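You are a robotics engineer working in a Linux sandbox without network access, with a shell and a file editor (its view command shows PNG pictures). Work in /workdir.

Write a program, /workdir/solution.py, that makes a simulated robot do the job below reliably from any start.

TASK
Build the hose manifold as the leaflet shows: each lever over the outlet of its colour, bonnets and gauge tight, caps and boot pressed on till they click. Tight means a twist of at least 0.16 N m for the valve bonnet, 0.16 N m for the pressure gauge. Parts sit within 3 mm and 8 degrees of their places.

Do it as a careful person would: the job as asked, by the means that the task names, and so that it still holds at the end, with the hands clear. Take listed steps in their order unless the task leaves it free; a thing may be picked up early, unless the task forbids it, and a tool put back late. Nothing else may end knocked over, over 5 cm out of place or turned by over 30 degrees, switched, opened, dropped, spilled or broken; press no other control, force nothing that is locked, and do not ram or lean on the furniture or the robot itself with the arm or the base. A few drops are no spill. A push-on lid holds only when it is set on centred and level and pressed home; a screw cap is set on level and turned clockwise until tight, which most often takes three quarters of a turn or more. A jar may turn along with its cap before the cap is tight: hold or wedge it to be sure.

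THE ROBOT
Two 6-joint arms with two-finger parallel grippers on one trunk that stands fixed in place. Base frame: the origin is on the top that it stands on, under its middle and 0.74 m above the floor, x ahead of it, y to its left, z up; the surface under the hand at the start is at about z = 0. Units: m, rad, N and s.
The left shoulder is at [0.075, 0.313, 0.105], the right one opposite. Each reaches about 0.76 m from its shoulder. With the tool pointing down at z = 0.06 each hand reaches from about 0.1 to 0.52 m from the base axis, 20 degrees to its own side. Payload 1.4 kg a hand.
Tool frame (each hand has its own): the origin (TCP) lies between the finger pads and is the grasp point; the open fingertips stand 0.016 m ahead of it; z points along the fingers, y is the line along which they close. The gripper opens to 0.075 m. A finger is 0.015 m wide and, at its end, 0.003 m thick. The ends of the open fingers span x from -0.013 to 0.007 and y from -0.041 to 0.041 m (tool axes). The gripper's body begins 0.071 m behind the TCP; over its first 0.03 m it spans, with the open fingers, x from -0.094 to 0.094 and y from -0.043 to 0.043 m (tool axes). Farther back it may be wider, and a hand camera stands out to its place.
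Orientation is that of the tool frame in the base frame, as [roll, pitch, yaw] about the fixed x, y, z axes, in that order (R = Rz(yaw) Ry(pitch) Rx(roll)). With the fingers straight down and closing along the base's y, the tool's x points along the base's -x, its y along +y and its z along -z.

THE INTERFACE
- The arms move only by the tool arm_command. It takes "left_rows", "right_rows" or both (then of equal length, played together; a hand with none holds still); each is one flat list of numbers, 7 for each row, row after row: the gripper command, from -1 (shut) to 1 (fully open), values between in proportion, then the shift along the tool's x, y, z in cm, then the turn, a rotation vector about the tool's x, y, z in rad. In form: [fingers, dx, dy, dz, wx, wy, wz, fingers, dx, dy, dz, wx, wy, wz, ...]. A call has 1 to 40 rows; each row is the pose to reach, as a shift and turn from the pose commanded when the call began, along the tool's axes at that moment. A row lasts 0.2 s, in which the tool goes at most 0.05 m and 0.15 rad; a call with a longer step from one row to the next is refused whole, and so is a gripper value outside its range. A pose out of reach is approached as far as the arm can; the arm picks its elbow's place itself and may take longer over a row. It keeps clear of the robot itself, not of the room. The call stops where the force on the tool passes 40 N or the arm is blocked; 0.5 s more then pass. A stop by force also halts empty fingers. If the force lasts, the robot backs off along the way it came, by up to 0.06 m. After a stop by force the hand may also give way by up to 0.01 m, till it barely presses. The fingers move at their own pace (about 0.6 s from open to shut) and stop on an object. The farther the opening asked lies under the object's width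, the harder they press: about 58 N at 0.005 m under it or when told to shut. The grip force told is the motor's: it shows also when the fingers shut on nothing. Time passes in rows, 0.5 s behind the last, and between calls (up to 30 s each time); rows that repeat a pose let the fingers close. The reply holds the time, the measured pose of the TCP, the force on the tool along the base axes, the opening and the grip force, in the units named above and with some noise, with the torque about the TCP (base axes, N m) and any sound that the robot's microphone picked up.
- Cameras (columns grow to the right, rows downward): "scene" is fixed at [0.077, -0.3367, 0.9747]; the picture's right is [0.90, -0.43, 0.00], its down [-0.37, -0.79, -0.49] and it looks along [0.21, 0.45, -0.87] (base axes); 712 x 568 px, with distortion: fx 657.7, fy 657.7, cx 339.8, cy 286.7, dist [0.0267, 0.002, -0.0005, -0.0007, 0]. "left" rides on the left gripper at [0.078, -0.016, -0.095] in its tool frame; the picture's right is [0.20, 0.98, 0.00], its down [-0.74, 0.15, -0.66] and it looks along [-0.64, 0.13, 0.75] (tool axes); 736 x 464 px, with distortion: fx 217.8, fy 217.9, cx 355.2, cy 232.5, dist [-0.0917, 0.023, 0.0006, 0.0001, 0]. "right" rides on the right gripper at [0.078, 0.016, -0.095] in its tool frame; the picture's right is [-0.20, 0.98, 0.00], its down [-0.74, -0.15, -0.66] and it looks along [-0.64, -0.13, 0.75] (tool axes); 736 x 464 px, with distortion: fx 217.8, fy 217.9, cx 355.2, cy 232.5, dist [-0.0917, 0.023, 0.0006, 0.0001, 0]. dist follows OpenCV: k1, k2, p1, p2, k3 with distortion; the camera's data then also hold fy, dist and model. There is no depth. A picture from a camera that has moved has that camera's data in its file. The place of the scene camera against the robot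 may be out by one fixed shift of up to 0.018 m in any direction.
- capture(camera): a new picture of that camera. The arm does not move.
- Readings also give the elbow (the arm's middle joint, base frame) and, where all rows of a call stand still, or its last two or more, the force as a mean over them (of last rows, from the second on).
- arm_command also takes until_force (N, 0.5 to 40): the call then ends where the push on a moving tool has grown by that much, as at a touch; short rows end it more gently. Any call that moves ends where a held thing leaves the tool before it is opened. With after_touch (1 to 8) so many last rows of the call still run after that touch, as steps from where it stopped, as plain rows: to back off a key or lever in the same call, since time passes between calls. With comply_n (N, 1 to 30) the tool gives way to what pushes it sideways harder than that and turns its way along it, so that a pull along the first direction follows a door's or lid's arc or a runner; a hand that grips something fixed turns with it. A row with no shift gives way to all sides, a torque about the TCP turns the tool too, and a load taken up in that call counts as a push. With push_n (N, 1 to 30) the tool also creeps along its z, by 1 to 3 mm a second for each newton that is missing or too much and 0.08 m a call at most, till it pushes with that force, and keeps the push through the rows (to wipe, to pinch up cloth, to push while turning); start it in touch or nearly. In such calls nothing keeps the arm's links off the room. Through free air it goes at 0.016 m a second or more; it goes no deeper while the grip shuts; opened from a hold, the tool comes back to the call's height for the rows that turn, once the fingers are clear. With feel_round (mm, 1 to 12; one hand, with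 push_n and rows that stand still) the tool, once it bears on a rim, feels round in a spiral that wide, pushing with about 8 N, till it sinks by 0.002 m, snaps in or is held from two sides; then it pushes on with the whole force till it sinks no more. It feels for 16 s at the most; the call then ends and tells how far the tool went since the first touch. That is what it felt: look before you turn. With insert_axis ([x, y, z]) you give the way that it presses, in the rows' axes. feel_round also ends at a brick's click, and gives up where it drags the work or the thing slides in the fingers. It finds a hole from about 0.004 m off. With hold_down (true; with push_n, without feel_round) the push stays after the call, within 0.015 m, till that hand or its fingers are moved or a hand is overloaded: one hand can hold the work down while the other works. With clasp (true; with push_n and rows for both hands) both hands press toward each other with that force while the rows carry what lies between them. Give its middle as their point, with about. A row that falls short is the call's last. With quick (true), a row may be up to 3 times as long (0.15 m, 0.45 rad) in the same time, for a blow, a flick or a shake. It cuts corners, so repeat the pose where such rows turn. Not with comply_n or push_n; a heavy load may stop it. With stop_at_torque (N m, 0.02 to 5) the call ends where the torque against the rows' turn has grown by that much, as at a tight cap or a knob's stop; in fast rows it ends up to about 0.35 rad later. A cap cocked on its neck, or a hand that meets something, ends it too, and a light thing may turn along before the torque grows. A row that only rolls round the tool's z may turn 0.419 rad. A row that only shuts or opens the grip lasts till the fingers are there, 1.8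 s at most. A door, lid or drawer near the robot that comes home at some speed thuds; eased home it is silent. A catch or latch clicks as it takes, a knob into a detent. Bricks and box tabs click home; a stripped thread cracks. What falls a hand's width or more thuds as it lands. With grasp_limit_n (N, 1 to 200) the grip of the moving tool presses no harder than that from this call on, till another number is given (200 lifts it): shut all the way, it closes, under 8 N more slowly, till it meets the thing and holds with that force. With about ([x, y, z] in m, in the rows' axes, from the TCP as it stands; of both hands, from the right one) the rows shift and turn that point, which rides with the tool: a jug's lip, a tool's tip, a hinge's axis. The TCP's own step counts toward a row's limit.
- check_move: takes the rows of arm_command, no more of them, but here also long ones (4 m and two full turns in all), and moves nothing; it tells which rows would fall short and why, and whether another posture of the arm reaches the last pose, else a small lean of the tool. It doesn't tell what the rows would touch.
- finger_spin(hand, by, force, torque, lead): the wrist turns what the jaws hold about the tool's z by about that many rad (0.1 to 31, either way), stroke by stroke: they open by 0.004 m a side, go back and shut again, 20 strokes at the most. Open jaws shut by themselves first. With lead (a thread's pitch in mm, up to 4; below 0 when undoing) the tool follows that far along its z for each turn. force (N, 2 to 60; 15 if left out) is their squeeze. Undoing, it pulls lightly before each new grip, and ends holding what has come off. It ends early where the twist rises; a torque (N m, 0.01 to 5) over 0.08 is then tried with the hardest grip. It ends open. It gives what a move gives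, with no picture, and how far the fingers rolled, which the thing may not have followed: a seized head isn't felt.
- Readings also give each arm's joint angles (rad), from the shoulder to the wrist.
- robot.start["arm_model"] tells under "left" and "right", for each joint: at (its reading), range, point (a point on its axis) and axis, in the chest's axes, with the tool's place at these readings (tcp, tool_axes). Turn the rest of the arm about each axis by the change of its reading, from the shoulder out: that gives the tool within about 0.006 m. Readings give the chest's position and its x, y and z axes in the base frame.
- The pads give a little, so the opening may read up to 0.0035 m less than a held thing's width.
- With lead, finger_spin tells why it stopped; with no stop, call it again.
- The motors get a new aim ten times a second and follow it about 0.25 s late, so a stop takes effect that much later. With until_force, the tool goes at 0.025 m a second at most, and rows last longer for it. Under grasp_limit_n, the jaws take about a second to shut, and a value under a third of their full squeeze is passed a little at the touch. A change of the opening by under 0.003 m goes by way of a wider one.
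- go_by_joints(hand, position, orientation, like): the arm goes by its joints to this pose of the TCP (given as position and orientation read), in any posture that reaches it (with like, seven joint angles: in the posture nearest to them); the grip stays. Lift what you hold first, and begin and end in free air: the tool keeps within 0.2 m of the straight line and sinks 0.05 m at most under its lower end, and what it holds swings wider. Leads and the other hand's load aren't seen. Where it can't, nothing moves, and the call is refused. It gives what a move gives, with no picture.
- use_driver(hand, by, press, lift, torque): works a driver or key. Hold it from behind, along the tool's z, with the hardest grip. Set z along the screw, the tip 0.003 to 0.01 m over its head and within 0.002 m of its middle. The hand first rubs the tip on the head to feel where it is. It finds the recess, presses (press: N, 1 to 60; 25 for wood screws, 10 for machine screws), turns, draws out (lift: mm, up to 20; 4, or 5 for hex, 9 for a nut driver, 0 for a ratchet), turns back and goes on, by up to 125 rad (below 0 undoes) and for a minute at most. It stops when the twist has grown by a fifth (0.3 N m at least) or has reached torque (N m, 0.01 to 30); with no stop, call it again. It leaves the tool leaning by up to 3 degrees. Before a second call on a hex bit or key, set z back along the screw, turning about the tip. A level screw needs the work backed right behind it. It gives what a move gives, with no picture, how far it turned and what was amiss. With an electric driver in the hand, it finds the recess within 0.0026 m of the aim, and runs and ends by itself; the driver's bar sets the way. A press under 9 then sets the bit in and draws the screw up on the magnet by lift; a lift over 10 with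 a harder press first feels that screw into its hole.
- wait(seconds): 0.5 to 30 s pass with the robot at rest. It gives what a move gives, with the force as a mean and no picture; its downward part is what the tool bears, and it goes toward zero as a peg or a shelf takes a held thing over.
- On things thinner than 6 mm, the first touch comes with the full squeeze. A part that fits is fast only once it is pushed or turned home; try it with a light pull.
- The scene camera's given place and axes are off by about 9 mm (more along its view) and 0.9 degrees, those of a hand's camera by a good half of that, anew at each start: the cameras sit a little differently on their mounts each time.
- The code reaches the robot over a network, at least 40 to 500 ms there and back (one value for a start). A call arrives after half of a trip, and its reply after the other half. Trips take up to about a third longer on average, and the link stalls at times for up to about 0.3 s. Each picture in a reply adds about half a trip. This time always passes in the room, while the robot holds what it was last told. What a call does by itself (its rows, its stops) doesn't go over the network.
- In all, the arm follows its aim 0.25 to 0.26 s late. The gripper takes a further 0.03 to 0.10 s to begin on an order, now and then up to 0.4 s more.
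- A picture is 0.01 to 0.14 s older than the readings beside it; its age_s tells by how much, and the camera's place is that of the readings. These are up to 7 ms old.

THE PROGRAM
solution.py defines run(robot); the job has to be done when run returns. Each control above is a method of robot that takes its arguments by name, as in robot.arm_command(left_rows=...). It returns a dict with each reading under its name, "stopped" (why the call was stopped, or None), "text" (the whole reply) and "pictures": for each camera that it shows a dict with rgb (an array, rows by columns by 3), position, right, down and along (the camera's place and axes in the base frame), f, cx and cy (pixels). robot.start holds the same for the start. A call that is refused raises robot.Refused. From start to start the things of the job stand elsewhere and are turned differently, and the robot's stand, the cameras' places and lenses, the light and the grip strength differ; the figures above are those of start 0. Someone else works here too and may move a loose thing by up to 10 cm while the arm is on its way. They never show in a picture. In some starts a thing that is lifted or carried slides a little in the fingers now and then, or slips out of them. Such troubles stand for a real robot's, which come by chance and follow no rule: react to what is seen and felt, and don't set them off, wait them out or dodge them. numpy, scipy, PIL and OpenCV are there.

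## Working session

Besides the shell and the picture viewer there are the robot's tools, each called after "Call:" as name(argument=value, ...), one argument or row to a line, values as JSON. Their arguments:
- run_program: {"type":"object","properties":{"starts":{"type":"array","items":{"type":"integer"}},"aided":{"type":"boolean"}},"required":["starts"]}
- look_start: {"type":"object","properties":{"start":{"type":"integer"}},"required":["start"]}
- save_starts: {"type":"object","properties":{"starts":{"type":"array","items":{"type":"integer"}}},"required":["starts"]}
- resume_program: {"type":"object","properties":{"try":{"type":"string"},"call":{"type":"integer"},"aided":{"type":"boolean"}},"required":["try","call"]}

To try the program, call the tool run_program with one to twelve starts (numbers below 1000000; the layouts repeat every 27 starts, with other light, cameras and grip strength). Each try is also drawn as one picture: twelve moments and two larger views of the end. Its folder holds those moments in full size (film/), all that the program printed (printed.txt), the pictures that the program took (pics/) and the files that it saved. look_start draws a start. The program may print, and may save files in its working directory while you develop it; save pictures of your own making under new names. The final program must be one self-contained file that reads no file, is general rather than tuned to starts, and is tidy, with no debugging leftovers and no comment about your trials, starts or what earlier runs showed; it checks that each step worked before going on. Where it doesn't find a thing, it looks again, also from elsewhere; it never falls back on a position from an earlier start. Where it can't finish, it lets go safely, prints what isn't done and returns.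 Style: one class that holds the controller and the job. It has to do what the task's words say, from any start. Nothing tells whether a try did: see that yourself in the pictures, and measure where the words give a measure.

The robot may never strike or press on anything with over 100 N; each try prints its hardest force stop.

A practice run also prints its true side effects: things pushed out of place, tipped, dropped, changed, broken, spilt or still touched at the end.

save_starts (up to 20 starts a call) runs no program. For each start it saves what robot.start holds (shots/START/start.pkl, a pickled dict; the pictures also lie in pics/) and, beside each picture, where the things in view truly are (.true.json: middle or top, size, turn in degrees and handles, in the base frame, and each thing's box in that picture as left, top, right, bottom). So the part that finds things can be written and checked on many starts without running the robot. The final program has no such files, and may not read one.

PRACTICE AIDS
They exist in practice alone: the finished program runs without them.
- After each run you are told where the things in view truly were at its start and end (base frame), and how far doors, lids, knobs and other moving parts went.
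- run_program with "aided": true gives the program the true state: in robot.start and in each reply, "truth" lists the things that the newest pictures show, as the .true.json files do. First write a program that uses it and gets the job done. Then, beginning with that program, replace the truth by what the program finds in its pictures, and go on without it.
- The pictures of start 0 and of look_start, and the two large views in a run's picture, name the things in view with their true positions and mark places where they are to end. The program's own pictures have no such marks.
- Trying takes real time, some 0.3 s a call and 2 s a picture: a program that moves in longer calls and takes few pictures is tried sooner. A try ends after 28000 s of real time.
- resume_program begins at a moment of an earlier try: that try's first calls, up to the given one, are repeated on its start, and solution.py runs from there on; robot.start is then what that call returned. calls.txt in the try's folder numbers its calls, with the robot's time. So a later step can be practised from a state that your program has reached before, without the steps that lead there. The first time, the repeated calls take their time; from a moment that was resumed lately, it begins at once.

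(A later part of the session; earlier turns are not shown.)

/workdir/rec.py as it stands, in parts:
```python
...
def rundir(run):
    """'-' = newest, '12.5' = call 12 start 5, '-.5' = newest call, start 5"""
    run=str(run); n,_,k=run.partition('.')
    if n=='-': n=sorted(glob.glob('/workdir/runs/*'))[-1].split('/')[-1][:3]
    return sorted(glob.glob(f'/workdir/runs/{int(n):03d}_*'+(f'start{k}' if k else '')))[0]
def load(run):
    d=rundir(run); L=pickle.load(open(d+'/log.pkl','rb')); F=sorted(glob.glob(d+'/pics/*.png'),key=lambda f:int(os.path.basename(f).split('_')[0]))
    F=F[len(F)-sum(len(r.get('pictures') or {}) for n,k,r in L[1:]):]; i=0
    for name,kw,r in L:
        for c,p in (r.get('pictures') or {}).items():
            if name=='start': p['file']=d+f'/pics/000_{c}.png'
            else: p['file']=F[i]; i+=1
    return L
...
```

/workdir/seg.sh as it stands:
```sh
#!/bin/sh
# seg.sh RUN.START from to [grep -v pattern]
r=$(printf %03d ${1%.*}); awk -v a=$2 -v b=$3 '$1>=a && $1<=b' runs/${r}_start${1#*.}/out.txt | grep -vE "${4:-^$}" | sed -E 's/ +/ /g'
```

Call:
run_program(
  starts=[28,32,33,34,37,40,47,48,49,50],
  aided=true,
)

```text
start 28: the program ran to its end; ended at 2230 s after 1560 calls; force stops 0; side effects: none; picture: runs/035_start28/film.png
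truly, at the start (base frame, m): manifold body middle [0.424, 0.191, 0.04], turned -91.0 degrees; valve plug middle [0.18, 0.533, 0.052], turned 85.0 degrees; gland ring middle [0.411, 0.477, 0.007], turned -118.0 degrees; spacer collar middle [0.586, -0.097, 0.005], turned -21.0 degrees; valve lever middle [0.396, -0.142, 0.008], turned 132.0 degrees; valve plug middle [0.277, 0.129, 0.052], turned -178.0 degrees; gland ring middle [0.383, 0.364, 0.007], turned 83.0 degrees; spacer collar middle [0.194, 0.104, 0.005], turned 115.0 degrees; valve lever middle [0.569, -0.249, 0.008], turned -25.0 degrees; valve plug middle [0.644, 0.542, 0.052], turned -103.0 degrees; gland ring middle [0.51, 0.552, 0.007], turned -149.0 degrees; spacer collar middle [0.515, -0.025, 0.005], turned -50.0 degrees; valve lever middle [0.209, -0.069, 0.008], turned -109.0 degrees; valve bonnet middle [0.535, 0.426, 0.011], turned -103.0 degrees; stem cap middle [0.47, -0.257, 0.007], turned 74.0 degrees; valve bonnet middle [0.251, 0.531, 0.011], turned 153.0 degrees
truly, at the end (base frame, m): manifold body middle [0.424, 0.19, 0.04], turned -91.0 degrees; valve plug middle [0.395, 0.19, 0.068], turned 2.0 degrees; gland ring middle [0.411, 0.477, 0.007], turned -118.0 degrees; spacer collar middle [0.586, -0.097, 0.005], turned -21.0 degrees; valve lever middle [0.396, -0.142, 0.008], turned 132.0 degrees; valve plug middle [0.277, 0.129, 0.052], turned -178.0 degrees; gland ring middle [0.383, 0.364, 0.007], turned 83.0 degrees; spacer collar middle [0.194, 0.104, 0.005], turned 115.0 degrees; valve lever middle [0.569, -0.249, 0.008], turned -25.0 degrees; valve plug middle [0.644, 0.542, 0.052], turned -103.0 degrees; gland ring middle [0.395, 0.191, 0.071], turned 160.0 degrees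; spacer collar middle [0.515, -0.025, 0.005], turned -50.0 degrees; valve lever middle [0.209, -0.069, 0.008], turned -109.0 degrees; valve bonnet middle [0.24, 0.018, 0.011], turned 172.0 degrees; stem cap middle [0.47, -0.257, 0.007], turned 74.0 degrees; valve bonnet middle [0.251, 0.531, 0.011], turned 153.0 degrees
bonnet: the bonnet would not go on
bonnet: the bonnet would not go on
bonnet: the bonnet would not go on
bonnet: the bonnet would not go on
bonnet: the bonnet would not go on
bonnet: the bonnet would not go on
bonnet: the bonnet would not go on
gauge: the gauge would not go on
gauge: the gauge would not go on
gauge: the gauge would not go on

start 32: the program ran to its end; ended at 457 s after 231 calls; force stops 0; side effects: none; picture: runs/035_start32/film.png
truly, at the start (base frame, m): manifold body middle [0.43, 0.206, 0.04], turned -90.0 degrees; valve plug middle [0.529, 0.446, 0.052], turned -98.0 degrees; gland ring middle [0.361, 0.394, 0.007], turned 14.0 degrees; spacer collar middle [0.298, 0.047, 0.005], turned -19.0 degrees; valve lever middle [0.165, -0.084, 0.008], turned 5.0 degrees; valve plug middle [0.434, 0.394, 0.052], turned 21.0 degrees; gland ring middle [0.313, 0.492, 0.007], turned -6.0 degrees; spacer collar middle [0.29, -0.32, 0.005], turned -179.0 degrees; valve lever middle [0.482, -0.177, 0.008], turned 118.0 degrees; valve plug middle [0.49, 0.383, 0.052], turned -100.0 degrees; gland ring middle [0.539, 0.603, 0.007], turned 68.0 degrees; spacer collar middle [0.571, 0.076, 0.005], turned 35.0 degrees; valve lever middle [0.439, -0.057, 0.008], turned -20.0 degrees; valve bonnet middle [0.258, 0.39, 0.011], turned 127.0 degrees; stem cap middle [0.329, -0.041, 0.007], turned 130.0 degrees; valve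 bonnet middle [0.444, 0.598, 0.011], turned -94.0 degrees
truly, at the end (base frame, m): manifold body middle [0.43, 0.206, 0.04], turned -90.0 degrees; valve plug middle [0.399, 0.207, 0.068], turned -114.0 degrees; gland ring middle [0.361, 0.394, 0.007], turned 14.0 degrees; spacer collar middle [0.298, 0.047, 0.005], turned -19.0 degrees; valve lever middle [0.165, -0.084, 0.008], turned 5.0 degrees; valve plug middle [0.434, 0.394, 0.052], turned 21.0 degrees; gland ring middle [0.313, 0.492, 0.007], turned -6.0 degrees; spacer collar middle [0.29, -0.32, 0.005], turned -179.0 degrees; valve lever middle [0.482, -0.177, 0.008], turned 118.0 degrees; valve plug middle [0.49, 0.383, 0.052], turned -100.0 degrees; gland ring middle [0.4, 0.207, 0.077], turned 22.0 degrees; spacer collar middle [0.571, 0.076, 0.005], turned 35.0 degrees; valve lever middle [0.439, -0.057, 0.008], turned -20.0 degrees; valve bonnet middle [0.258, 0.39, 0.011], turned 127.0 degrees; stem cap middle [0.329, -0.041, 0.007], turned 130.0 degrees; valve bonnet middle [0.444, 0.598, 0.011], turned -94.0 degrees
ring: the fingers did not get hold of the ring
ring: the fingers did not get hold of the ring
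ring: the fingers did not get hold of the ring
ring: the fingers did not get hold of the ring
ring: the fingers did not get hold of the ring

start 33: the program ran to its end; ended at 2616 s after 1937 calls; force stops 0; side effects: none; picture: runs/035_start33/film.png
truly, at the start (base frame, m): manifold body middle [0.454, 0.225, 0.04], turned 177.0 degrees; valve plug middle [0.171, 0.214, 0.052], turned -111.0 degrees; gland ring middle [0.53, 0.494, 0.007], turned 19.0 degrees; spacer collar middle [0.23, -0.12, 0.005], turned 72.0 degrees; valve lever middle [0.144, -0.003, 0.008], turned 161.0 degrees; valve plug middle [0.341, 0.538, 0.052], turned -95.0 degrees; gland ring middle [0.452, 0.375, 0.007], turned -88.0 degrees; spacer collar middle [0.323, 0.028, 0.005], turned 78.0 degrees; valve lever middle [0.276, 0.083, 0.008], turned 90.0 degrees; valve plug middle [0.677, 0.577, 0.052], turned 128.0 degrees; gland ring middle [0.63, 0.642, 0.007], turned 21.0 degrees; spacer collar middle [0.411, -0.096, 0.005], turned 108.0 degrees; valve lever middle [0.449, 0.011, 0.008], turned -49.0 degrees; valve bonnet middle [0.311, 0.629, 0.011], turned -118.0 degrees; stem cap middle [0.291, -0.069, 0.007], turned -67.0 degrees; valve bonnet middle [0.443, 0.598, 0.011], turned -88.0 degrees
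truly, at the end (base frame, m): manifold body middle [0.454, 0.225, 0.04], turned 177.0 degrees; valve plug middle [0.171, 0.214, 0.052], turned -111.0 degrees; spacer collar middle [0.23, -0.12, 0.005], turned 72.0 degrees; valve lever middle [0.144, -0.003, 0.008], turned 161.0 degrees; valve plug middle [0.341, 0.538, 0.052], turned -95.0 degrees; gland ring middle [0.452, 0.375, 0.007], turned -88.0 degrees; spacer collar middle [0.323, 0.028, 0.005], turned 78.0 degrees; valve lever middle [0.276, 0.083, 0.008], turned 90.0 degrees; valve plug middle [0.551, 0.249, 0.068], turned 100.0 degrees; gland ring middle [0.63, 0.642, 0.007], turned 21.0 degrees; spacer collar middle [0.411, -0.096, 0.005], turned 108.0 degrees; valve lever middle [0.449, 0.011, 0.008], turned -49.0 degrees; valve bonnet middle [0.311, 0.629, 0.011], turned -118.0 degrees; stem cap middle [0.291, -0.069, 0.007], turned -67.0 degrees; valve bonnet middle [0.551, 0.25, 0.073], turned -161.0 degrees; stem cap middle [0.533, 0.028, 0.007], turned 51.0 degrees
ring: the fingers did not get hold of the ring
bonnet: the bonnet would not go on
bonnet: the bonnet would not go on
bonnet: the bonnet would not go on
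bonnet: the bonnet would not go on
bonnet: the bonnet would not go on
gauge: the gauge would not go on
gauge: the gauge would not go on
gauge: the gauge would not go on
gauge: the gauge would not go on
gauge: the gauge would not go on
gauge: the gauge would not go on
gauge: the gauge would not go on

start 34: the program ran to its end; ended at 2486 s after 1794 calls; force stops 0; side effects: none; picture: runs/035_start34/film.png
truly, at the start (base frame, m): manifold body middle [0.462, 0.313, 0.04], turned -87.0 degrees; valve plug middle [0.152, 0.332, 0.052], turned 139.0 degrees; gland ring middle [0.259, 0.173, 0.007], turned -87.0 degrees; spacer collar middle [0.32, 0.001, 0.005], turned 59.0 degrees; valve lever middle [0.375, 0.114, 0.008], turned 131.0 degrees; valve plug middle [0.359, 0.55, 0.052], turned 94.0 degrees; gland ring middle [0.534, 0.495, 0.007], turned -47.0 degrees; spacer collar middle [0.642, -0.021, 0.005], turned -151.0 degrees; valve lever middle [0.467, -0.093, 0.008], turned -94.0 degrees; valve plug middle [0.379, 0.485, 0.052], turned 140.0 degrees; gland ring middle [0.557, 0.752, 0.007], turned 110.0 degrees; spacer collar middle [0.626, -0.096, 0.005], turned -46.0 degrees; valve lever middle [0.483, 0.013, 0.008], turned 167.0 degrees; valve bonnet middle [0.338, 0.653, 0.011], turned -2.0 degrees; stem cap middle [0.373, -0.135, 0.007], turned 35.0 degrees; valve bonnet middle [0.702, 0.659, 0.011], turned 159.0 degrees
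truly, at the end (base frame, m): manifold body middle [0.462, 0.313, 0.04], turned -87.0 degrees; valve plug middle [0.437, 0.217, 0.068], turned 80.0 degrees; gland ring middle [0.259, 0.173, 0.007], turned -87.0 degrees; spacer collar middle [0.32, 0.001, 0.005], turned 59.0 degrees; valve lever middle [0.375, 0.114, 0.008], turned 131.0 degrees; valve plug middle [0.359, 0.55, 0.052], turned 94.0 degrees; gland ring middle [0.534, 0.495, 0.007], turned -47.0 degrees; spacer collar middle [0.642, -0.021, 0.005], turned -151.0 degrees; valve lever middle [0.467, -0.093, 0.008], turned -94.0 degrees; valve plug middle [0.379, 0.485, 0.052], turned 140.0 degrees; gland ring middle [0.437, 0.217, 0.071], turned 36.0 degrees; spacer collar middle [0.626, -0.096, 0.005], turned -46.0 degrees; valve lever middle [0.483, 0.013, 0.008], turned 167.0 degrees; valve bonnet middle [0.338, 0.653, 0.011], turned -2.0 degrees; stem cap middle [0.373, -0.135, 0.007], turned 35.0 degrees; valve bonnet middle [0.13, 0.619, 0.011], turned -138.0 degrees
ring: the fingers did not get hold of the ring
bonnet: the bonnet could not be picked up
bonnet: the bonnet would not go on
bonnet: the bonnet would not go on
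bonnet: the bonnet would not go on
bonnet: the bonnet would not go on
bonnet: the bonnet would not go on
bonnet: the bonnet would not go on
gauge: the gauge would not go on
gauge: the gauge would not go on
gauge: the gauge would not go on

start 37: the program ran to its end; ended at 2164 s after 1706 calls; force stops 0; side effects: none; picture: runs/035_start37/film.png
truly, at the start (base frame, m): manifold body middle [0.458, 0.251, 0.04], turned 2.0 degrees; valve plug middle [0.332, 0.037, 0.052], turned -143.0 degrees; gland ring middle [0.302, 0.424, 0.007], turned 46.0 degrees; spacer collar middle [0.503, 0.029, 0.005], turned -58.0 degrees; valve lever middle [0.386, -0.27, 0.008], turned 150.0 degrees; valve plug middle [0.381, 0.465, 0.052], turned -86.0 degrees; gland ring middle [0.485, 0.665, 0.007], turned -26.0 degrees; spacer collar middle [0.416, 0.096, 0.005], turned -88.0 degrees; valve lever middle [0.495, -0.167, 0.008], turned 59.0 degrees; valve plug middle [0.52, 0.587, 0.052], turned -77.0 degrees; gland ring middle [0.22, 0.439, 0.007], turned 130.0 degrees; spacer collar middle [0.533, -0.042, 0.005], turned 168.0 degrees; valve lever middle [0.207, -0.052, 0.008], turned 156.0 degrees; valve bonnet middle [0.481, 0.426, 0.011], turned 172.0 degrees; stem cap middle [0.416, 0.019, 0.007], turned -168.0 degrees; valve bonnet middle [0.302, 0.648, 0.011], turned 166.0 degrees
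truly, at the end (base frame, m): manifold body middle [0.459, 0.251, 0.04], turned 2.0 degrees; valve plug middle [0.332, 0.037, 0.052], turned -143.0 degrees; gland ring middle [0.302, 0.424, 0.007], turned 46.0 degrees; spacer collar middle [0.503, 0.029, 0.005], turned -58.0 degrees; valve lever middle [0.386, -0.27, 0.008], turned 150.0 degrees; valve plug middle [0.381, 0.465, 0.052], turned -86.0 degrees; gland ring middle [0.46, 0.22, 0.071], turned -75.0 degrees; spacer collar middle [0.416, 0.096, 0.005], turned -88.0 degrees; valve lever middle [0.495, -0.167, 0.008], turned 59.0 degrees; valve plug middle [0.46, 0.22, 0.068], turned -119.0 degrees; gland ring middle [0.22, 0.439, 0.007], turned 130.0 degrees; spacer collar middle [0.533, -0.042, 0.005], turned 168.0 degrees; valve lever middle [0.207, -0.052, 0.008], turned 156.0 degrees; valve bonnet middle [0.279, 0.54, 0.011], turned -53.0 degrees; stem cap middle [0.416, 0.019, 0.007], turned -168.0 degrees; valve bonnet middle [0.302, 0.648, 0.011], turned 166.0 degrees
bonnet: the bonnet would not go on
bonnet: the bonnet would not go on
bonnet: the bonnet would not go on
bonnet: the bonnet would not go on
bonnet: the bonnet would not go on
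bonnet: the bonnet would not go on
bonnet: the bonnet would not go on
gauge: the gauge would not go on
gauge: the gauge would not go on
gauge: the gauge would not go on

start 40: the program ran to its end; ended at 2129 s after 1685 calls; force stops 0; side effects: none; picture: runs/035_start40/film.png
truly, at the start (base frame, m): manifold body middle [0.474, 0.2, 0.04], turned -88.0 degrees; valve plug middle [0.149, 0.292, 0.052], turned 91.0 degrees; gland ring middle [0.324, 0.465, 0.007], turned -163.0 degrees; valve lever middle [0.227, -0.227, 0.008], turned -161.0 degrees; valve plug middle [0.358, 0.401, 0.052], turned 150.0 degrees; gland ring middle [0.264, 0.183, 0.007], turned -42.0 degrees; valve lever middle [0.44, -0.28, 0.008], turned -23.0 degrees; valve plug middle [0.562, 0.451, 0.052], turned -115.0 degrees; gland ring middle [0.259, 0.392, 0.007], turned -110.0 degrees; spacer collar middle [0.471, 0.038, 0.005], turned -4.0 degrees; valve lever middle [0.513, -0.095, 0.008], turned -15.0 degrees; valve bonnet middle [0.442, 0.581, 0.011], turned -53.0 degrees; stem cap middle [0.316, -0.005, 0.007], turned -61.0 degrees; valve bonnet middle [0.167, 0.373, 0.011], turned -137.0 degrees; stem cap middle [0.632, -0.229, 0.007], turned 12.0 degrees; valve bonnet middle [0.492, 0.431, 0.011], turned 93.0 degrees
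truly, at the end (base frame, m): manifold body middle [0.474, 0.2, 0.04], turned -87.0 degrees; gland ring middle [0.324, 0.465, 0.007], turned -163.0 degrees; valve lever middle [0.227, -0.227, 0.008], turned -161.0 degrees; valve plug middle [0.358, 0.401, 0.052], turned 150.0 degrees; spacer collar middle [0.218, -0.06, 0.005], turned -44.0 degrees; valve lever middle [0.44, -0.28, 0.008], turned -23.0 degrees; valve plug middle [0.44, 0.293, 0.068], turned -132.0 degrees; gland ring middle [0.44, 0.293, 0.071], turned -121.0 degrees; valve bonnet middle [0.259, 0.554, 0.011], turned -27.0 degrees; valve bonnet middle [0.136, 0.625, 0.011], turned -115.0 degrees; stem cap middle [0.632, -0.229, 0.007], turned 12.0 degrees; valve bonnet middle [0.139, 0.618, 0.033], turned 154.0 degrees; pressure gauge middle [0.115, -0.034, 0.019], turned -1.0 degrees; gauge holder middle [0.27, 0.27, 0.01], turned -90.0 degrees
bonnet: the bonnet would not go on
bonnet: the bonnet slipped out of the fingers
bonnet: the bonnet slipped out of the fingers
bonnet: the bonnet would not go on
bonnet: the bonnet would not go on
bonnet: the bonnet would not go on
bonnet: the bonnet would not go on
gauge: the gauge slipped out of the fingers
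gauge: the gauge would not go on
gauge: the gauge would not go on
gauge: the gauge would not go on
gauge: the gauge would not go on
gauge: the gauge would not go on
gauge: the gauge would not go on

start 47: the program ran to its end; ended at 3199 s after 1934 calls; force stops 0; side effects: none; picture: runs/035_start47/film.png
truly, at the start (base frame, m): manifold body middle [0.383, 0.264, 0.04], turned -96.0 degrees; valve plug middle [0.314, 0.516, 0.052], turned -104.0 degrees; gland ring middle [0.585, 0.602, 0.007], turned -30.0 degrees; spacer collar middle [0.021, 0.074, 0.005], turned 96.0 degrees; valve lever middle [0.426, -0.02, 0.008], turned 15.0 degrees; valve plug middle [0.529, 0.467, 0.052], turned 16.0 degrees; gland ring middle [0.428, 0.437, 0.007], turned 68.0 degrees; spacer collar middle [0.309, 0.033, 0.005], turned -164.0 degrees; valve lever middle [0.434, -0.157, 0.008], turned 169.0 degrees; valve plug middle [0.09, 0.533, 0.052], turned 110.0 degrees; gland ring middle [0.615, 0.546, 0.007], turned 82.0 degrees; spacer collar middle [0.496, 0.056, 0.005], turned -113.0 degrees; valve lever middle [0.519, -0.101, 0.008], turned 132.0 degrees; valve bonnet middle [0.23, 0.597, 0.011], turned -81.0 degrees; stem cap middle [0.227, 0.012, 0.007], turned -135.0 degrees; valve bonnet middle [0.396, 0.548, 0.011], turned 64.0 degrees
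truly, at the end (base frame, m): manifold body middle [0.383, 0.264, 0.04], turned -96.0 degrees; valve plug middle [0.314, 0.516, 0.052], turned -104.0 degrees; gland ring middle [0.585, 0.602, 0.007], turned -30.0 degrees; spacer collar middle [0.021, 0.074, 0.005], turned 96.0 degrees; valve lever middle [0.426, -0.02, 0.008], turned 15.0 degrees; valve plug middle [0.344, 0.172, 0.068], turned -29.0 degrees; gland ring middle [0.428, 0.437, 0.007], turned 68.0 degrees; spacer collar middle [0.309, 0.033, 0.005], turned -164.0 degrees; valve lever middle [0.434, -0.157, 0.008], turned 169.0 degrees; valve plug middle [0.09, 0.533, 0.052], turned 110.0 degrees; gland ring middle [0.343, 0.173, 0.071], turned 33.0 degrees; spacer collar middle [0.496, 0.056, 0.005], turned -113.0 degrees; valve lever middle [0.519, -0.101, 0.008], turned 132.0 degrees; valve bonnet middle [0.23, 0.597, 0.011], turned -81.0 degrees; stem cap middle [0.227, 0.012, 0.007], turned -135.0 degrees; valve bonnet middle [0.396, 0.548, 0.011], turned 64.0 degrees
ring: the fingers did not get hold of the ring
bonnet: the bonnet would not go on
bonnet: the bonnet would not go on
bonnet: the bonnet would not go on
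bonnet: the bonnet would not go on
bonnet: the bonnet would not go on
bonnet: the bonnet would not go on
bonnet: the bonnet would not go on
gauge: the gauge would not go on
gauge: the gauge would not go on
gauge: the gauge would not go on
gauge: the gauge would not go on
gauge: the gauge would not go on
gauge: the gauge would not go on
gauge: the gauge would not go on

start 48: the program ran to its end; ended at 2525 s after 1726 calls; force stops 1, the hardest at 40 N; side effects: none; picture: runs/035_start48/film.png
truly, at the start (base frame, m): manifold body middle [0.409, 0.08, 0.04], turned -90.0 degrees; valve plug middle [0.443, 0.383, 0.052], turned -131.0 degrees; gland ring middle [0.173, 0.449, 0.007], turned -150.0 degrees; spacer collar middle [0.228, -0.196, 0.005], turned -151.0 degrees; valve lever middle [0.457, -0.315, 0.008], turned 167.0 degrees; valve plug middle [0.228, 0.001, 0.052], turned 118.0 degrees; gland ring middle [0.48, 0.318, 0.007], turned -171.0 degrees; spacer collar middle [0.388, -0.255, 0.005], turned -36.0 degrees; valve lever middle [0.231, -0.46, 0.008], turned -55.0 degrees; valve plug middle [0.258, 0.19, 0.052], turned 57.0 degrees; valve lever middle [0.027, -0.133, 0.008], turned -51.0 degrees; valve bonnet middle [0.244, 0.37, 0.011], turned -116.0 degrees; stem cap middle [0.461, -0.43, 0.007], turned -56.0 degrees; valve bonnet middle [0.358, 0.369, 0.011], turned 52.0 degrees; stem cap middle [0.152, -0.019, 0.007], turned 4.0 degrees; valve bonnet middle [0.39, 0.274, 0.011], turned -17.0 degrees
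truly, at the end (base frame, m): manifold body middle [0.41, 0.08, 0.04], turned -90.0 degrees; valve plug middle [0.443, 0.383, 0.052], turned -131.0 degrees; gland ring middle [0.381, -0.016, 0.071], turned 101.0 degrees; spacer collar middle [0.228, -0.196, 0.005], turned -151.0 degrees; valve lever middle [0.457, -0.315, 0.008], turned 167.0 degrees; valve plug middle [0.228, 0.001, 0.052], turned 118.0 degrees; gland ring middle [0.48, 0.318, 0.007], turned -171.0 degrees; spacer collar middle [0.388, -0.255, 0.005], turned -36.0 degrees; valve lever middle [0.231, -0.46, 0.008], turned -55.0 degrees; valve plug middle [0.381, -0.016, 0.068], turned 45.0 degrees; gland ring middle [0.544, 0.401, 0.007], turned 20.0 degrees; spacer collar middle [0.225, -0.325, 0.005], turned 82.0 degrees; valve lever middle [0.027, -0.133, 0.008], turned -51.0 degrees; valve bonnet middle [0.38, -0.015, 0.073], turned -167.0 degrees; stem cap middle [0.461, -0.43, 0.007], turned -56.0 degrees; valve bonnet middle [0.358, 0.369, 0.011], turned 52.0 degrees
bonnet: the bonnet would not go on
bonnet: the bonnet would not go on
bonnet: the bonnet would not go on
bonnet: the bonnet would not go on
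bonnet: the bonnet would not go on
gauge: the gauge would not go on
gauge: the gauge would not go on
gauge: the gauge would not go on
gauge: the gauge would not go on
gauge: the arm was stopped on its way
gauge: the gauge would not go on
gauge: the gauge would not go on

start 49: the program ran to its end; ended at 2757 s after 1988 calls; force stops 0; side effects: none; picture: runs/035_start49/film.png
truly, at the start (base frame, m): manifold body middle [0.457, 0.229, 0.04], turned -101.0 degrees; gland ring middle [0.148, 0.593, 0.007], turned 157.0 degrees; spacer collar middle [0.291, 0.044, 0.005], turned -87.0 degrees; valve lever middle [0.314, -0.2, 0.008], turned -176.0 degrees; valve plug middle [0.574, 0.448, 0.052], turned 149.0 degrees; gland ring middle [0.259, 0.6, 0.007], turned -148.0 degrees; spacer collar middle [0.503, -0.094, 0.005], turned 37.0 degrees; valve lever middle [0.462, -0.286, 0.008], turned -132.0 degrees; valve plug middle [0.498, 0.492, 0.052], turned 73.0 degrees; gland ring middle [0.343, 0.651, 0.007], turned 147.0 degrees; spacer collar middle [0.229, 0.004, 0.005], turned 170.0 degrees; valve lever middle [0.429, 0.006, 0.008], turned 113.0 degrees; valve bonnet middle [0.298, 0.454, 0.011], turned 124.0 degrees; stem cap middle [0.132, -0.18, 0.007], turned 68.0 degrees; valve bonnet middle [0.659, 0.652, 0.011], turned -27.0 degrees; stem cap middle [0.295, -0.088, 0.007], turned 105.0 degrees
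truly, at the end (base frame, m): manifold body middle [0.456, 0.229, 0.04], turned -102.0 degrees; valve plug middle [0.407, 0.142, 0.068], turned 57.0 degrees; gland ring middle [0.148, 0.593, 0.007], turned 157.0 degrees; spacer collar middle [0.291, 0.044, 0.005], turned -87.0 degrees; valve lever middle [0.314, -0.2, 0.008], turned -176.0 degrees; valve plug middle [0.574, 0.448, 0.052], turned 149.0 degrees; gland ring middle [0.259, 0.6, 0.007], turned -148.0 degrees; spacer collar middle [0.503, -0.094, 0.005], turned 37.0 degrees; valve lever middle [0.462, -0.286, 0.008], turned -132.0 degrees; valve plug middle [0.498, 0.492, 0.052], turned 73.0 degrees; gland ring middle [0.407, 0.142, 0.071], turned 73.0 degrees; spacer collar middle [0.229, 0.004, 0.005], turned 170.0 degrees; valve lever middle [0.429, 0.006, 0.008], turned 113.0 degrees; valve bonnet middle [0.298, 0.454, 0.011], turned 124.0 degrees; stem cap middle [0.132, -0.18, 0.007], turned 68.0 degrees; valve bonnet middle [0.588, 0.607, 0.011], turned -27.0 degrees
ring: the fingers did not get hold of the ring
ring: the fingers did not get hold of the ring
bonnet: the bonnet would not go on
bonnet: the bonnet would not go on
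bonnet: the bonnet would not go on
bonnet: the bonnet would not go on
bonnet: the bonnet would not go on
bonnet: the bonnet would not go on
bonnet: the bonnet would not go on
gauge: the gauge would not go on
gauge: the gauge would not go on
gauge: the gauge would not go on
gauge: the gauge would not go on
gauge: the gauge would not go on
gauge: the gauge would not go on
gauge: the gauge would not go on

start 50: the program ran to its end; ended at 2709 s after 1825 calls; force stops 0; side effects: none; picture: runs/035_start50/film.png
truly, at the start (base frame, m): manifold body middle [0.46, 0.263, 0.04], turned -85.0 degrees; valve plug middle [0.122, 0.418, 0.052], turned -31.0 degrees; gland ring middle [0.236, 0.485, 0.007], turned 77.0 degrees; spacer collar middle [0.181, 0.334, 0.005], turned -115.0 degrees; valve lever middle [0.374, 0.081, 0.008], turned 110.0 degrees; valve plug middle [0.167, 0.561, 0.052], turned 171.0 degrees; gland ring middle [0.357, 0.445, 0.007], turned -16.0 degrees; spacer collar middle [0.529, 0.096, 0.005], turned -11.0 degrees; valve lever middle [0.683, -0.003, 0.008], turned 154.0 degrees; valve plug middle [0.516, 0.767, 0.052], turned 135.0 degrees; gland ring middle [0.319, 0.688, 0.007], turned 166.0 degrees; spacer collar middle [0.401, -0.042, 0.005], turned -174.0 degrees; valve lever middle [0.499, -0.136, 0.008], turned -87.0 degrees; valve bonnet middle [0.54, 0.55, 0.011], turned 130.0 degrees; stem cap middle [0.316, 0.162, 0.007], turned 67.0 degrees; valve bonnet middle [0.358, 0.547, 0.011], turned 55.0 degrees
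truly, at the end (base frame, m): manifold body middle [0.461, 0.263, 0.04], turned -85.0 degrees; valve plug middle [0.432, 0.261, 0.068], turned -130.0 degrees; gland ring middle [0.236, 0.485, 0.007], turned 77.0 degrees; spacer collar middle [0.181, 0.334, 0.005], turned -115.0 degrees; valve plug middle [0.167, 0.561, 0.052], turned 171.0 degrees; gland ring middle [0.357, 0.445, 0.007], turned -16.0 degrees; spacer collar middle [0.529, 0.096, 0.005], turned -11.0 degrees; valve lever middle [0.683, -0.003, 0.008], turned 154.0 degrees; valve plug middle [0.516, 0.767, 0.052], turned 135.0 degrees; gland ring middle [0.432, 0.261, 0.071], turned 106.0 degrees; valve lever middle [0.499, -0.136, 0.008], turned -87.0 degrees; valve bonnet middle [0.149, -0.021, 0.011], turned 25.0 degrees; valve bonnet middle [0.358, 0.547, 0.011], turned 55.0 degrees; valve bonnet middle [0.436, 0.46, 0.011], turned 150.0 degrees; stem cap middle [0.467, -0.036, 0.007], turned 76.0 degrees; pressure gauge middle [0.266, 0.611, 0.016], turned 25.0 degrees
bonnet: the bonnet would not go on
bonnet: the bonnet would not go on
bonnet: the bonnet would not go on
bonnet: the bonnet would not go on
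bonnet: the bonnet would not go on
bonnet: the bonnet would not go on
bonnet: the bonnet would not go on
gauge: the gauge would not go on
gauge: the gauge would not go on
gauge: the gauge would not go on
gauge: the gauge would not go on
gauge: the gauge would not go on
gauge: the gauge would not go on
gauge: the gauge slipped out of the fingers
```

```bash
cd /workdir; sort -n v/mem.txt | tail -1; pkill -f "free -m" ; grep -h "=====\|FAILED\|END\|LIMIT" runs/035_start28/out.txt; n=$(grep -m1 "===== bonnet" runs/035_start28/out.txt | cut -d' ' -f1); ./seg.sh 35.28 $n $((n+95)) "steer|>>"
```

```text
2573
63 ===== plug yellow t=128 real=363
85 ===== ring yellow t=202 real=406
114 ===== bonnet yellow t=243 real=439
1079 FAILED bonnet yellow the bonnet could not be mounted
1079 ===== gauge port t=1495 real=1580
1558 LIMIT
1560 END ['yellow'] t=2230 real=2142
114 station 0.67 [0.5 -0.3 -0.0]
114 CHECK ring 0.83 [0.0 0.0 5.2] heading 0.0 0.83 0.80 0.31 0.30 0.08 0.04 0.00
114 TRUTH ring [0.394, 0.191, 0.076] 163 4 [0.068, 0.085]
114 == checkpoint ring_yellow
114 ===== bonnet yellow t=243 real=439
114 pick bonnet left [530.9 430.9 10.7] yaw 0 tilt 13 skew 0 room 16 direct
116 look1 [-0.5 -0.0 0.0] 0.86
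118 look2 [0.1 -1.6 0.0] 0.80 depth z 1.0
121 width 0.0508 [2.9 0.1 10.6]
123 held 0.72 [3.5 0.3 11.0] axis [-6.0 -7.3]
125 held 0.73 [3.5 0.4 11.0] axis [15.4 10.0]
125 station 0.61 [-0.0 -0.4 0.0]
128 held 0.80 [3.5 0.5 11.0] axis [-1.0 -6.5]
128 station 0.68 [-0.7 -0.2 -0.0]
132 peck bonnet 93 0 (0, 0) [-0.3 0.7 -7.2] lag [15.9]
133 held 0.75 [3.5 0.5 11.0] axis [36.4 -7.0]
133 station 0.70 [-0.1 1.3 -0.0]
136 peck bonnet 72 0 (0, 0) [-0.9 0.3 -3.2] lag [27.8]
138 pull 14.2 [1.2, 0.0, -3.5]
140 held 0.69 [3.3 0.4 10.9] axis [-9.8 -4.4]
140 station 0.60 [0.3 0.3 -0.0]
143 peck bonnet 72 1 (0, 0) [-1.1 -0.2 -3.2] lag [28.1]
145 pull 14.2 [3.7, -1.1, -3.0]
154 peck bonnet 72 2 (1, 0) [-1.2 -0.2 -3.3] lag [27.2]
156 pull 13.9 [3.5, -1.2, -2.7]
161 peck bonnet 72 3 (-1, 0) [-1.2 0.1 -3.0] lag [28.7]
163 pull 15.7 [4.7, -1.9, -2.0]
172 peck bonnet 72 4 (2, 0) [-1.4 -0.9 -3.1] lag [27.9]
174 pull 13.5 [4.2, -1.1, -1.6]
176 held 0.69 [3.2 0.4 10.8] axis [-24.2 -2.6]
176 station 0.60 [-0.5 -1.6 -0.0]
180 peck bonnet 72 5 (-2, 0) [-0.9 0.7 -2.9] lag [29.2]
182 pull 14.2 [2.0, -0.2, -3.5]
188 peck bonnet 72 6 (0.5, 0.8) [-0.6 1.0 -2.9] lag [28.2]
190 pull 13.5 [1.8, -0.7, -2.9]
199 peck bonnet 72 7 (0.5, -0.8) [-0.6 1.1 -2.9] lag [28.2]
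201 pull 12.6 [4.1, -0.4, -1.8]
204 peck bonnet 72 8 (-1, 0.8) [-0.7 0.7 -2.8] lag [28.8]
206 pull 14.5 [2.8, -0.3, -2.5]
```

```bash
cd /workdir; grep -n -A22 "def lifts_off" old/src_031/e_job.py; grep -n -A28 "def pass_edge" old/src_031/e_job.py; grep -h -B3 -A3 "screw bonnet" runs/031_start1/out.txt | head -30
```

```text
336:    def pass_edge(self, station, edge):
337-        """Works the held part's foot down past an edge, peck by peck."""
338-        arm, part = self.left, PARTS[self.left.held.kind]
339-        ahead = polar(bearing(-self.tip(arm)[:3, 0]))
340-        through = edge - min(0.005, 0.6 * (edge - part.home - 0.002 * part.turns))
341-        for attempt, (along, across) in enumerate(SEARCH):
342-            if self.held_foot()[2] < edge + 0.001:
343-                lift = edge + 0.005 - self.held_foot()[2]
344-                rise = -self.dip(arm, -lift)
345-                self.say("    lift", lift, rise) #D
346-                if part.turns and edge == part.edges[-1] and rise < 0.45 * lift and self.held_foot()[2] < edge:
347-                    return
348-            if attempt in (0, 1, 5):
349-                self.aim_at(station)
350-            goal = station.frame[:3, 3] + UP * edge + (along * ahead + across * np.cross(UP, ahead)) * MM
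351-            self.steer(arm, goal - self.dip_drift(arm, 0.004), 0.0004, arm.held.frame[:3, 3])
352-            self.dip(arm, self.held_foot()[2] - edge + 0.01, rows=4)
353-            self.say("   peck %s %.0f" % (arm.held.kind, edge * 1000), attempt, (along, across), self.held_foot() - station.frame[:3, 3] - UP * edge, "lag", (arm.aim - arm.q)[1:2]) #D
354-            if self.fast or self.held_foot()[2] < through and not (part.turns and edge == part.edges[-1]):
355-                return
356-        raise Trouble(f"the {arm.held.kind} would not go on")
357-
358-    def bring(self, station, heading):
359-        """Brings the held part over its station."""
360-        arm, top = self.left, top_of(station.solids)
361-        self.fly(arm, self.holding(arm.held.frame, station.frame[:3, 3] + UP * (top + 0.014), heading))
362-        self.aim_at(station, search=8)
363-        self.steer(arm, station.frame[:3, 3] + UP * (top + 0.007), 0.001, arm.held.frame[:3, 3], 0.002)
364-
586       steer 7 [-0.4 0.5 -1.0]
587    peck bonnet 72 0 (0, 0) [1.2 -2.1 -4.4] lag [23.4]
588     lift 0.009366 0.003069
589 screw bonnet 55 -55
590       steer 0 [-1.2 0.3 -0.3]
592    stroke 0.30 0.14 [1.2 -4.3 0.1]
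594       steer 0 [0.6 -0.7 0.4]
--
682       steer 7 [0.3 -0.1 -0.2]
683    peck bonnet 72 2 (1, 0) [0.8 0.0 -5.1] lag [22.9]
684     lift 0.01014 0.002009
685 screw bonnet 55 -55
686       steer 0 [0.1 -0.8 0.9]
688    >> stopped in row 27 (left hand): the torque grew by the amount asked; the commanded pose is now the measured one
689     more 0.12 0.5
```

```bash
cd /workdir; export OMP_NUM_THREADS=1 OPENBLAS_NUM_THREADS=1; cat > u6.py <<'E'
from off import *
import re,collections
for k in (28,33,34,37,40,47,48,49,50):
    d=rundir('35.%d'%k); L=pickle.load(open(d+'/log.pkl','rb')); R=collections.defaultdict(list)
    for l in open(d+'/out.txt'):
        m=re.match(r'(\d+) +peck (bonnet 72|gauge 79) (\d+) \(.*\) \[(.*?)\]',l)
        if m:
            i=int(m[1]); z=[L[j][2]['left_position'][2]*1000 for j in (i,i+1,i+2) if j<len(L) and 'left_position' in L[j][2]]
            p=[float(x) for x in m[4].split()]
            if len(z)==3: R[m[2]].append((p[2],z[1]-z[0],z[2]-z[1],np.hypot(*p[:2])))
    for n,r in R.items(): print(k,n,len(r),' '.join('%.1f/%.1f/%.0f'%x[:3] for x in r[::max(1,len(r)//14)][:14]))
E
python u6.py
```

```text
28 bonnet 72 80 -3.2/1.3/14 -2.9/1.3/14 -2.7/1.2/14 -3.9/2.3/15 -3.6/1.7/15 -2.9/9.1/-0 -3.4/3.0/13 -3.2/1.6/13 -2.8/1.2/14 -2.8/1.3/13 -2.1/9.4/-2 -2.5/10.6/46 -3.8/3.6/15 -3.7/0.9/16
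28 gauge 79 36 -2.9/1.7/12 -0.8/1.7/7 -3.5/1.6/12 -3.4/1.4/14 -3.4/1.4/12 0.6/4.1/36 -3.6/1.4/14 -3.8/1.2/15 0.1/3.2/0 -4.5/1.5/13 -0.6/5.0/-1 -0.4/4.8/27 -3.2/1.4/12 -3.0/1.4/14
33 bonnet 72 59 -4.2/2.8/9 -4.0/2.9/14 0.3/3.1/1 -4.7/2.7/13 -3.2/14.1/-1 -4.8/2.9/14 -1.4/9.8/-1 0.0/4.6/2 0.1/2.7/2 -3.4/2.4/10 -3.8/3.0/14 -0.9/5.7/-0 -4.2/3.0/15 -0.6/-0.9/19
33 gauge 79 80 -3.9/2.5/9 -3.3/2.3/5 -3.0/1.9/10 -3.8/2.3/13 -0.4/-1.1/10 -3.9/2.2/14 -3.8/2.3/11 -3.5/8.2/-0 -3.3/8.8/-3 -3.7/2.4/10 -3.0/2.0/12 1.0/2.2/-1 -2.7/4.9/8 -1.8/6.5/-0
34 bonnet 72 69 -4.0/1.0/14 -3.8/1.4/15 -3.8/1.0/14 -2.4/7.5/0 -3.2/1.2/14 -3.0/0.8/16 -3.9/1.3/15 -4.1/1.2/17 -4.2/1.4/15 -3.6/1.0/14 -3.5/1.2/14 -3.4/1.1/15 -2.8/10.0/-1 -3.2/9.3/-0
34 gauge 79 38 -4.3/1.1/8 -2.0/5.5/0 -0.6/7.7/2 -2.4/7.7/-0 -0.3/6.0/0 -0.1/6.4/26 2.2/2.9/3 -2.6/7.3/-0 -1.1/5.4/0 -1.4/5.4/-0 0.8/5.3/0 -3.5/1.4/14 -3.5/1.1/11 -1.4/-0.8/15
37 bonnet 72 80 -3.5/1.1/12 -3.6/1.5/13 -3.5/1.2/12 -1.1/7.4/-0 -1.6/1.2/12 -1.0/1.3/12 -0.9/1.3/12 -3.4/1.5/14 -3.0/1.2/15 -2.8/1.1/15 -2.9/1.4/14 -2.7/1.1/13 -1.1/1.6/11 -0.9/1.1/13
37 gauge 79 44 -0.7/6.0/-0 -0.9/3.0/8 -1.1/4.5/-0 -1.0/5.3/0 -3.8/7.4/0 0.0/5.8/-0 -0.6/7.1/-2 -0.8/8.1/24 -2.9/1.3/16 -2.8/1.0/14 -2.8/1.5/14 3.6/31.7/-80 -3.4/1.4/16 -0.7/7.6/-2
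40 bonnet 72 56 -2.4/1.6/14 -2.1/1.3/13 -2.0/1.4/15 -2.7/1.4/12 -2.8/1.6/13 -2.7/1.6/14 -2.4/5.2/2 -2.2/7.2/2 -2.8/1.7/14 -2.7/1.6/12 -2.4/1.7/12 -1.8/1.4/10 -1.6/4.6/1 -1.3/3.9/2
40 gauge 79 62 -0.8/4.0/2 -2.4/10.8/-2 -0.1/2.0/13 -2.5/10.1/-1 -2.5/8.9/0 -0.1/1.7/12 -3.0/1.6/16 -3.1/1.7/14 -2.9/8.6/-1 -2.0/10.7/-0 -0.4/2.2/12 -2.5/1.7/16 -2.5/1.5/13 -2.4/9.6/-1
47 bonnet 72 74 -2.1/11.0/-3 -2.8/5.7/6 -2.7/3.5/12 -2.9/3.7/12 -3.0/3.9/10 -2.7/9.5/-1 -3.3/3.2/14 -3.1/4.0/12 -2.6/2.3/12 -2.1/8.9/-2 -1.8/6.6/0 -0.6/7.8/-2 -0.5/8.5/-3 -1.6/8.9/-2
47 gauge 79 82 -3.0/2.3/13 0.1/4.6/0 -4.4/2.7/13 -3.9/2.1/14 -3.2/2.2/12 -4.0/2.6/13 -3.9/2.4/12 -3.4/3.1/13 -3.8/2.3/14 -1.2/7.8/-1 -4.2/2.1/14 -3.4/2.4/13 -4.1/2.3/12 -4.0/2.4/15
48 bonnet 72 61 -2.6/1.9/12 -2.5/1.8/11 -2.5/2.1/13 -0.6/1.8/11 -1.4/2.2/6 -1.4/2.2/7 -0.4/4.5/2 -0.7/5.7/1 -0.3/4.5/0 -1.5/2.0/10 2.9/2.2/-1 2.9/2.3/52 3.2/1.3/0 -1.4/2.4/7
48 gauge 79 65 -0.3/2.0/10 1.2/3.5/0 -0.6/2.9/9 -1.1/4.7/0 -3.1/6.6/0 -3.0/2.3/10 -2.1/5.2/2 -0.4/2.8/9 -1.3/4.8/-0 1.3/5.2/-5 -0.4/4.0/1 -0.4/2.0/8 -1.1/2.6/9 1.4/2.2/30
49 bonnet 72 82 -3.2/0.9/14 -3.1/0.8/15 -3.0/0.7/14 -3.4/0.7/14 -3.4/0.7/13 -3.5/0.7/13 -3.2/0.5/14 -3.3/0.5/14 -3.2/1.0/14 -2.8/0.9/14 -3.7/1.0/16 -3.6/1.0/14 -2.4/7.2/1 -3.2/0.9/14
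49 gauge 79 84 -3.2/1.0/10 -2.7/1.1/9 -3.2/1.1/12 -2.8/0.8/12 -2.4/2.8/10 -4.8/0.8/14 -3.5/0.9/12 -3.0/1.0/12 -3.3/0.8/12 -0.7/3.2/0 -3.1/1.0/11 -3.0/1.1/11 -3.1/0.7/11 -4.8/1.2/14
50 bonnet 72 72 -2.8/7.8/0 -2.3/9.3/-1 -3.8/5.3/11 -3.6/3.2/13 -3.3/2.7/12 -3.0/10.4/-1 -3.0/9.2/-1 -2.7/10.9/-1 -2.6/8.1/-1 -2.8/10.3/-1 -2.8/10.3/-1 -3.9/4.6/12 -3.6/3.5/13 -2.5/8.9/-1
50 gauge 79 69 0.4/2.5/0 -3.7/3.2/10 0.3/3.3/1 -4.4/2.7/8 -3.3/2.8/8 0.4/2.6/-1 -4.4/2.5/9 -4.2/2.5/12 -4.1/2.5/12 -1.7/2.2/9 0.8/2.8/-1 -4.1/2.7/8 -3.8/3.0/8 -3.0/2.9/12
```

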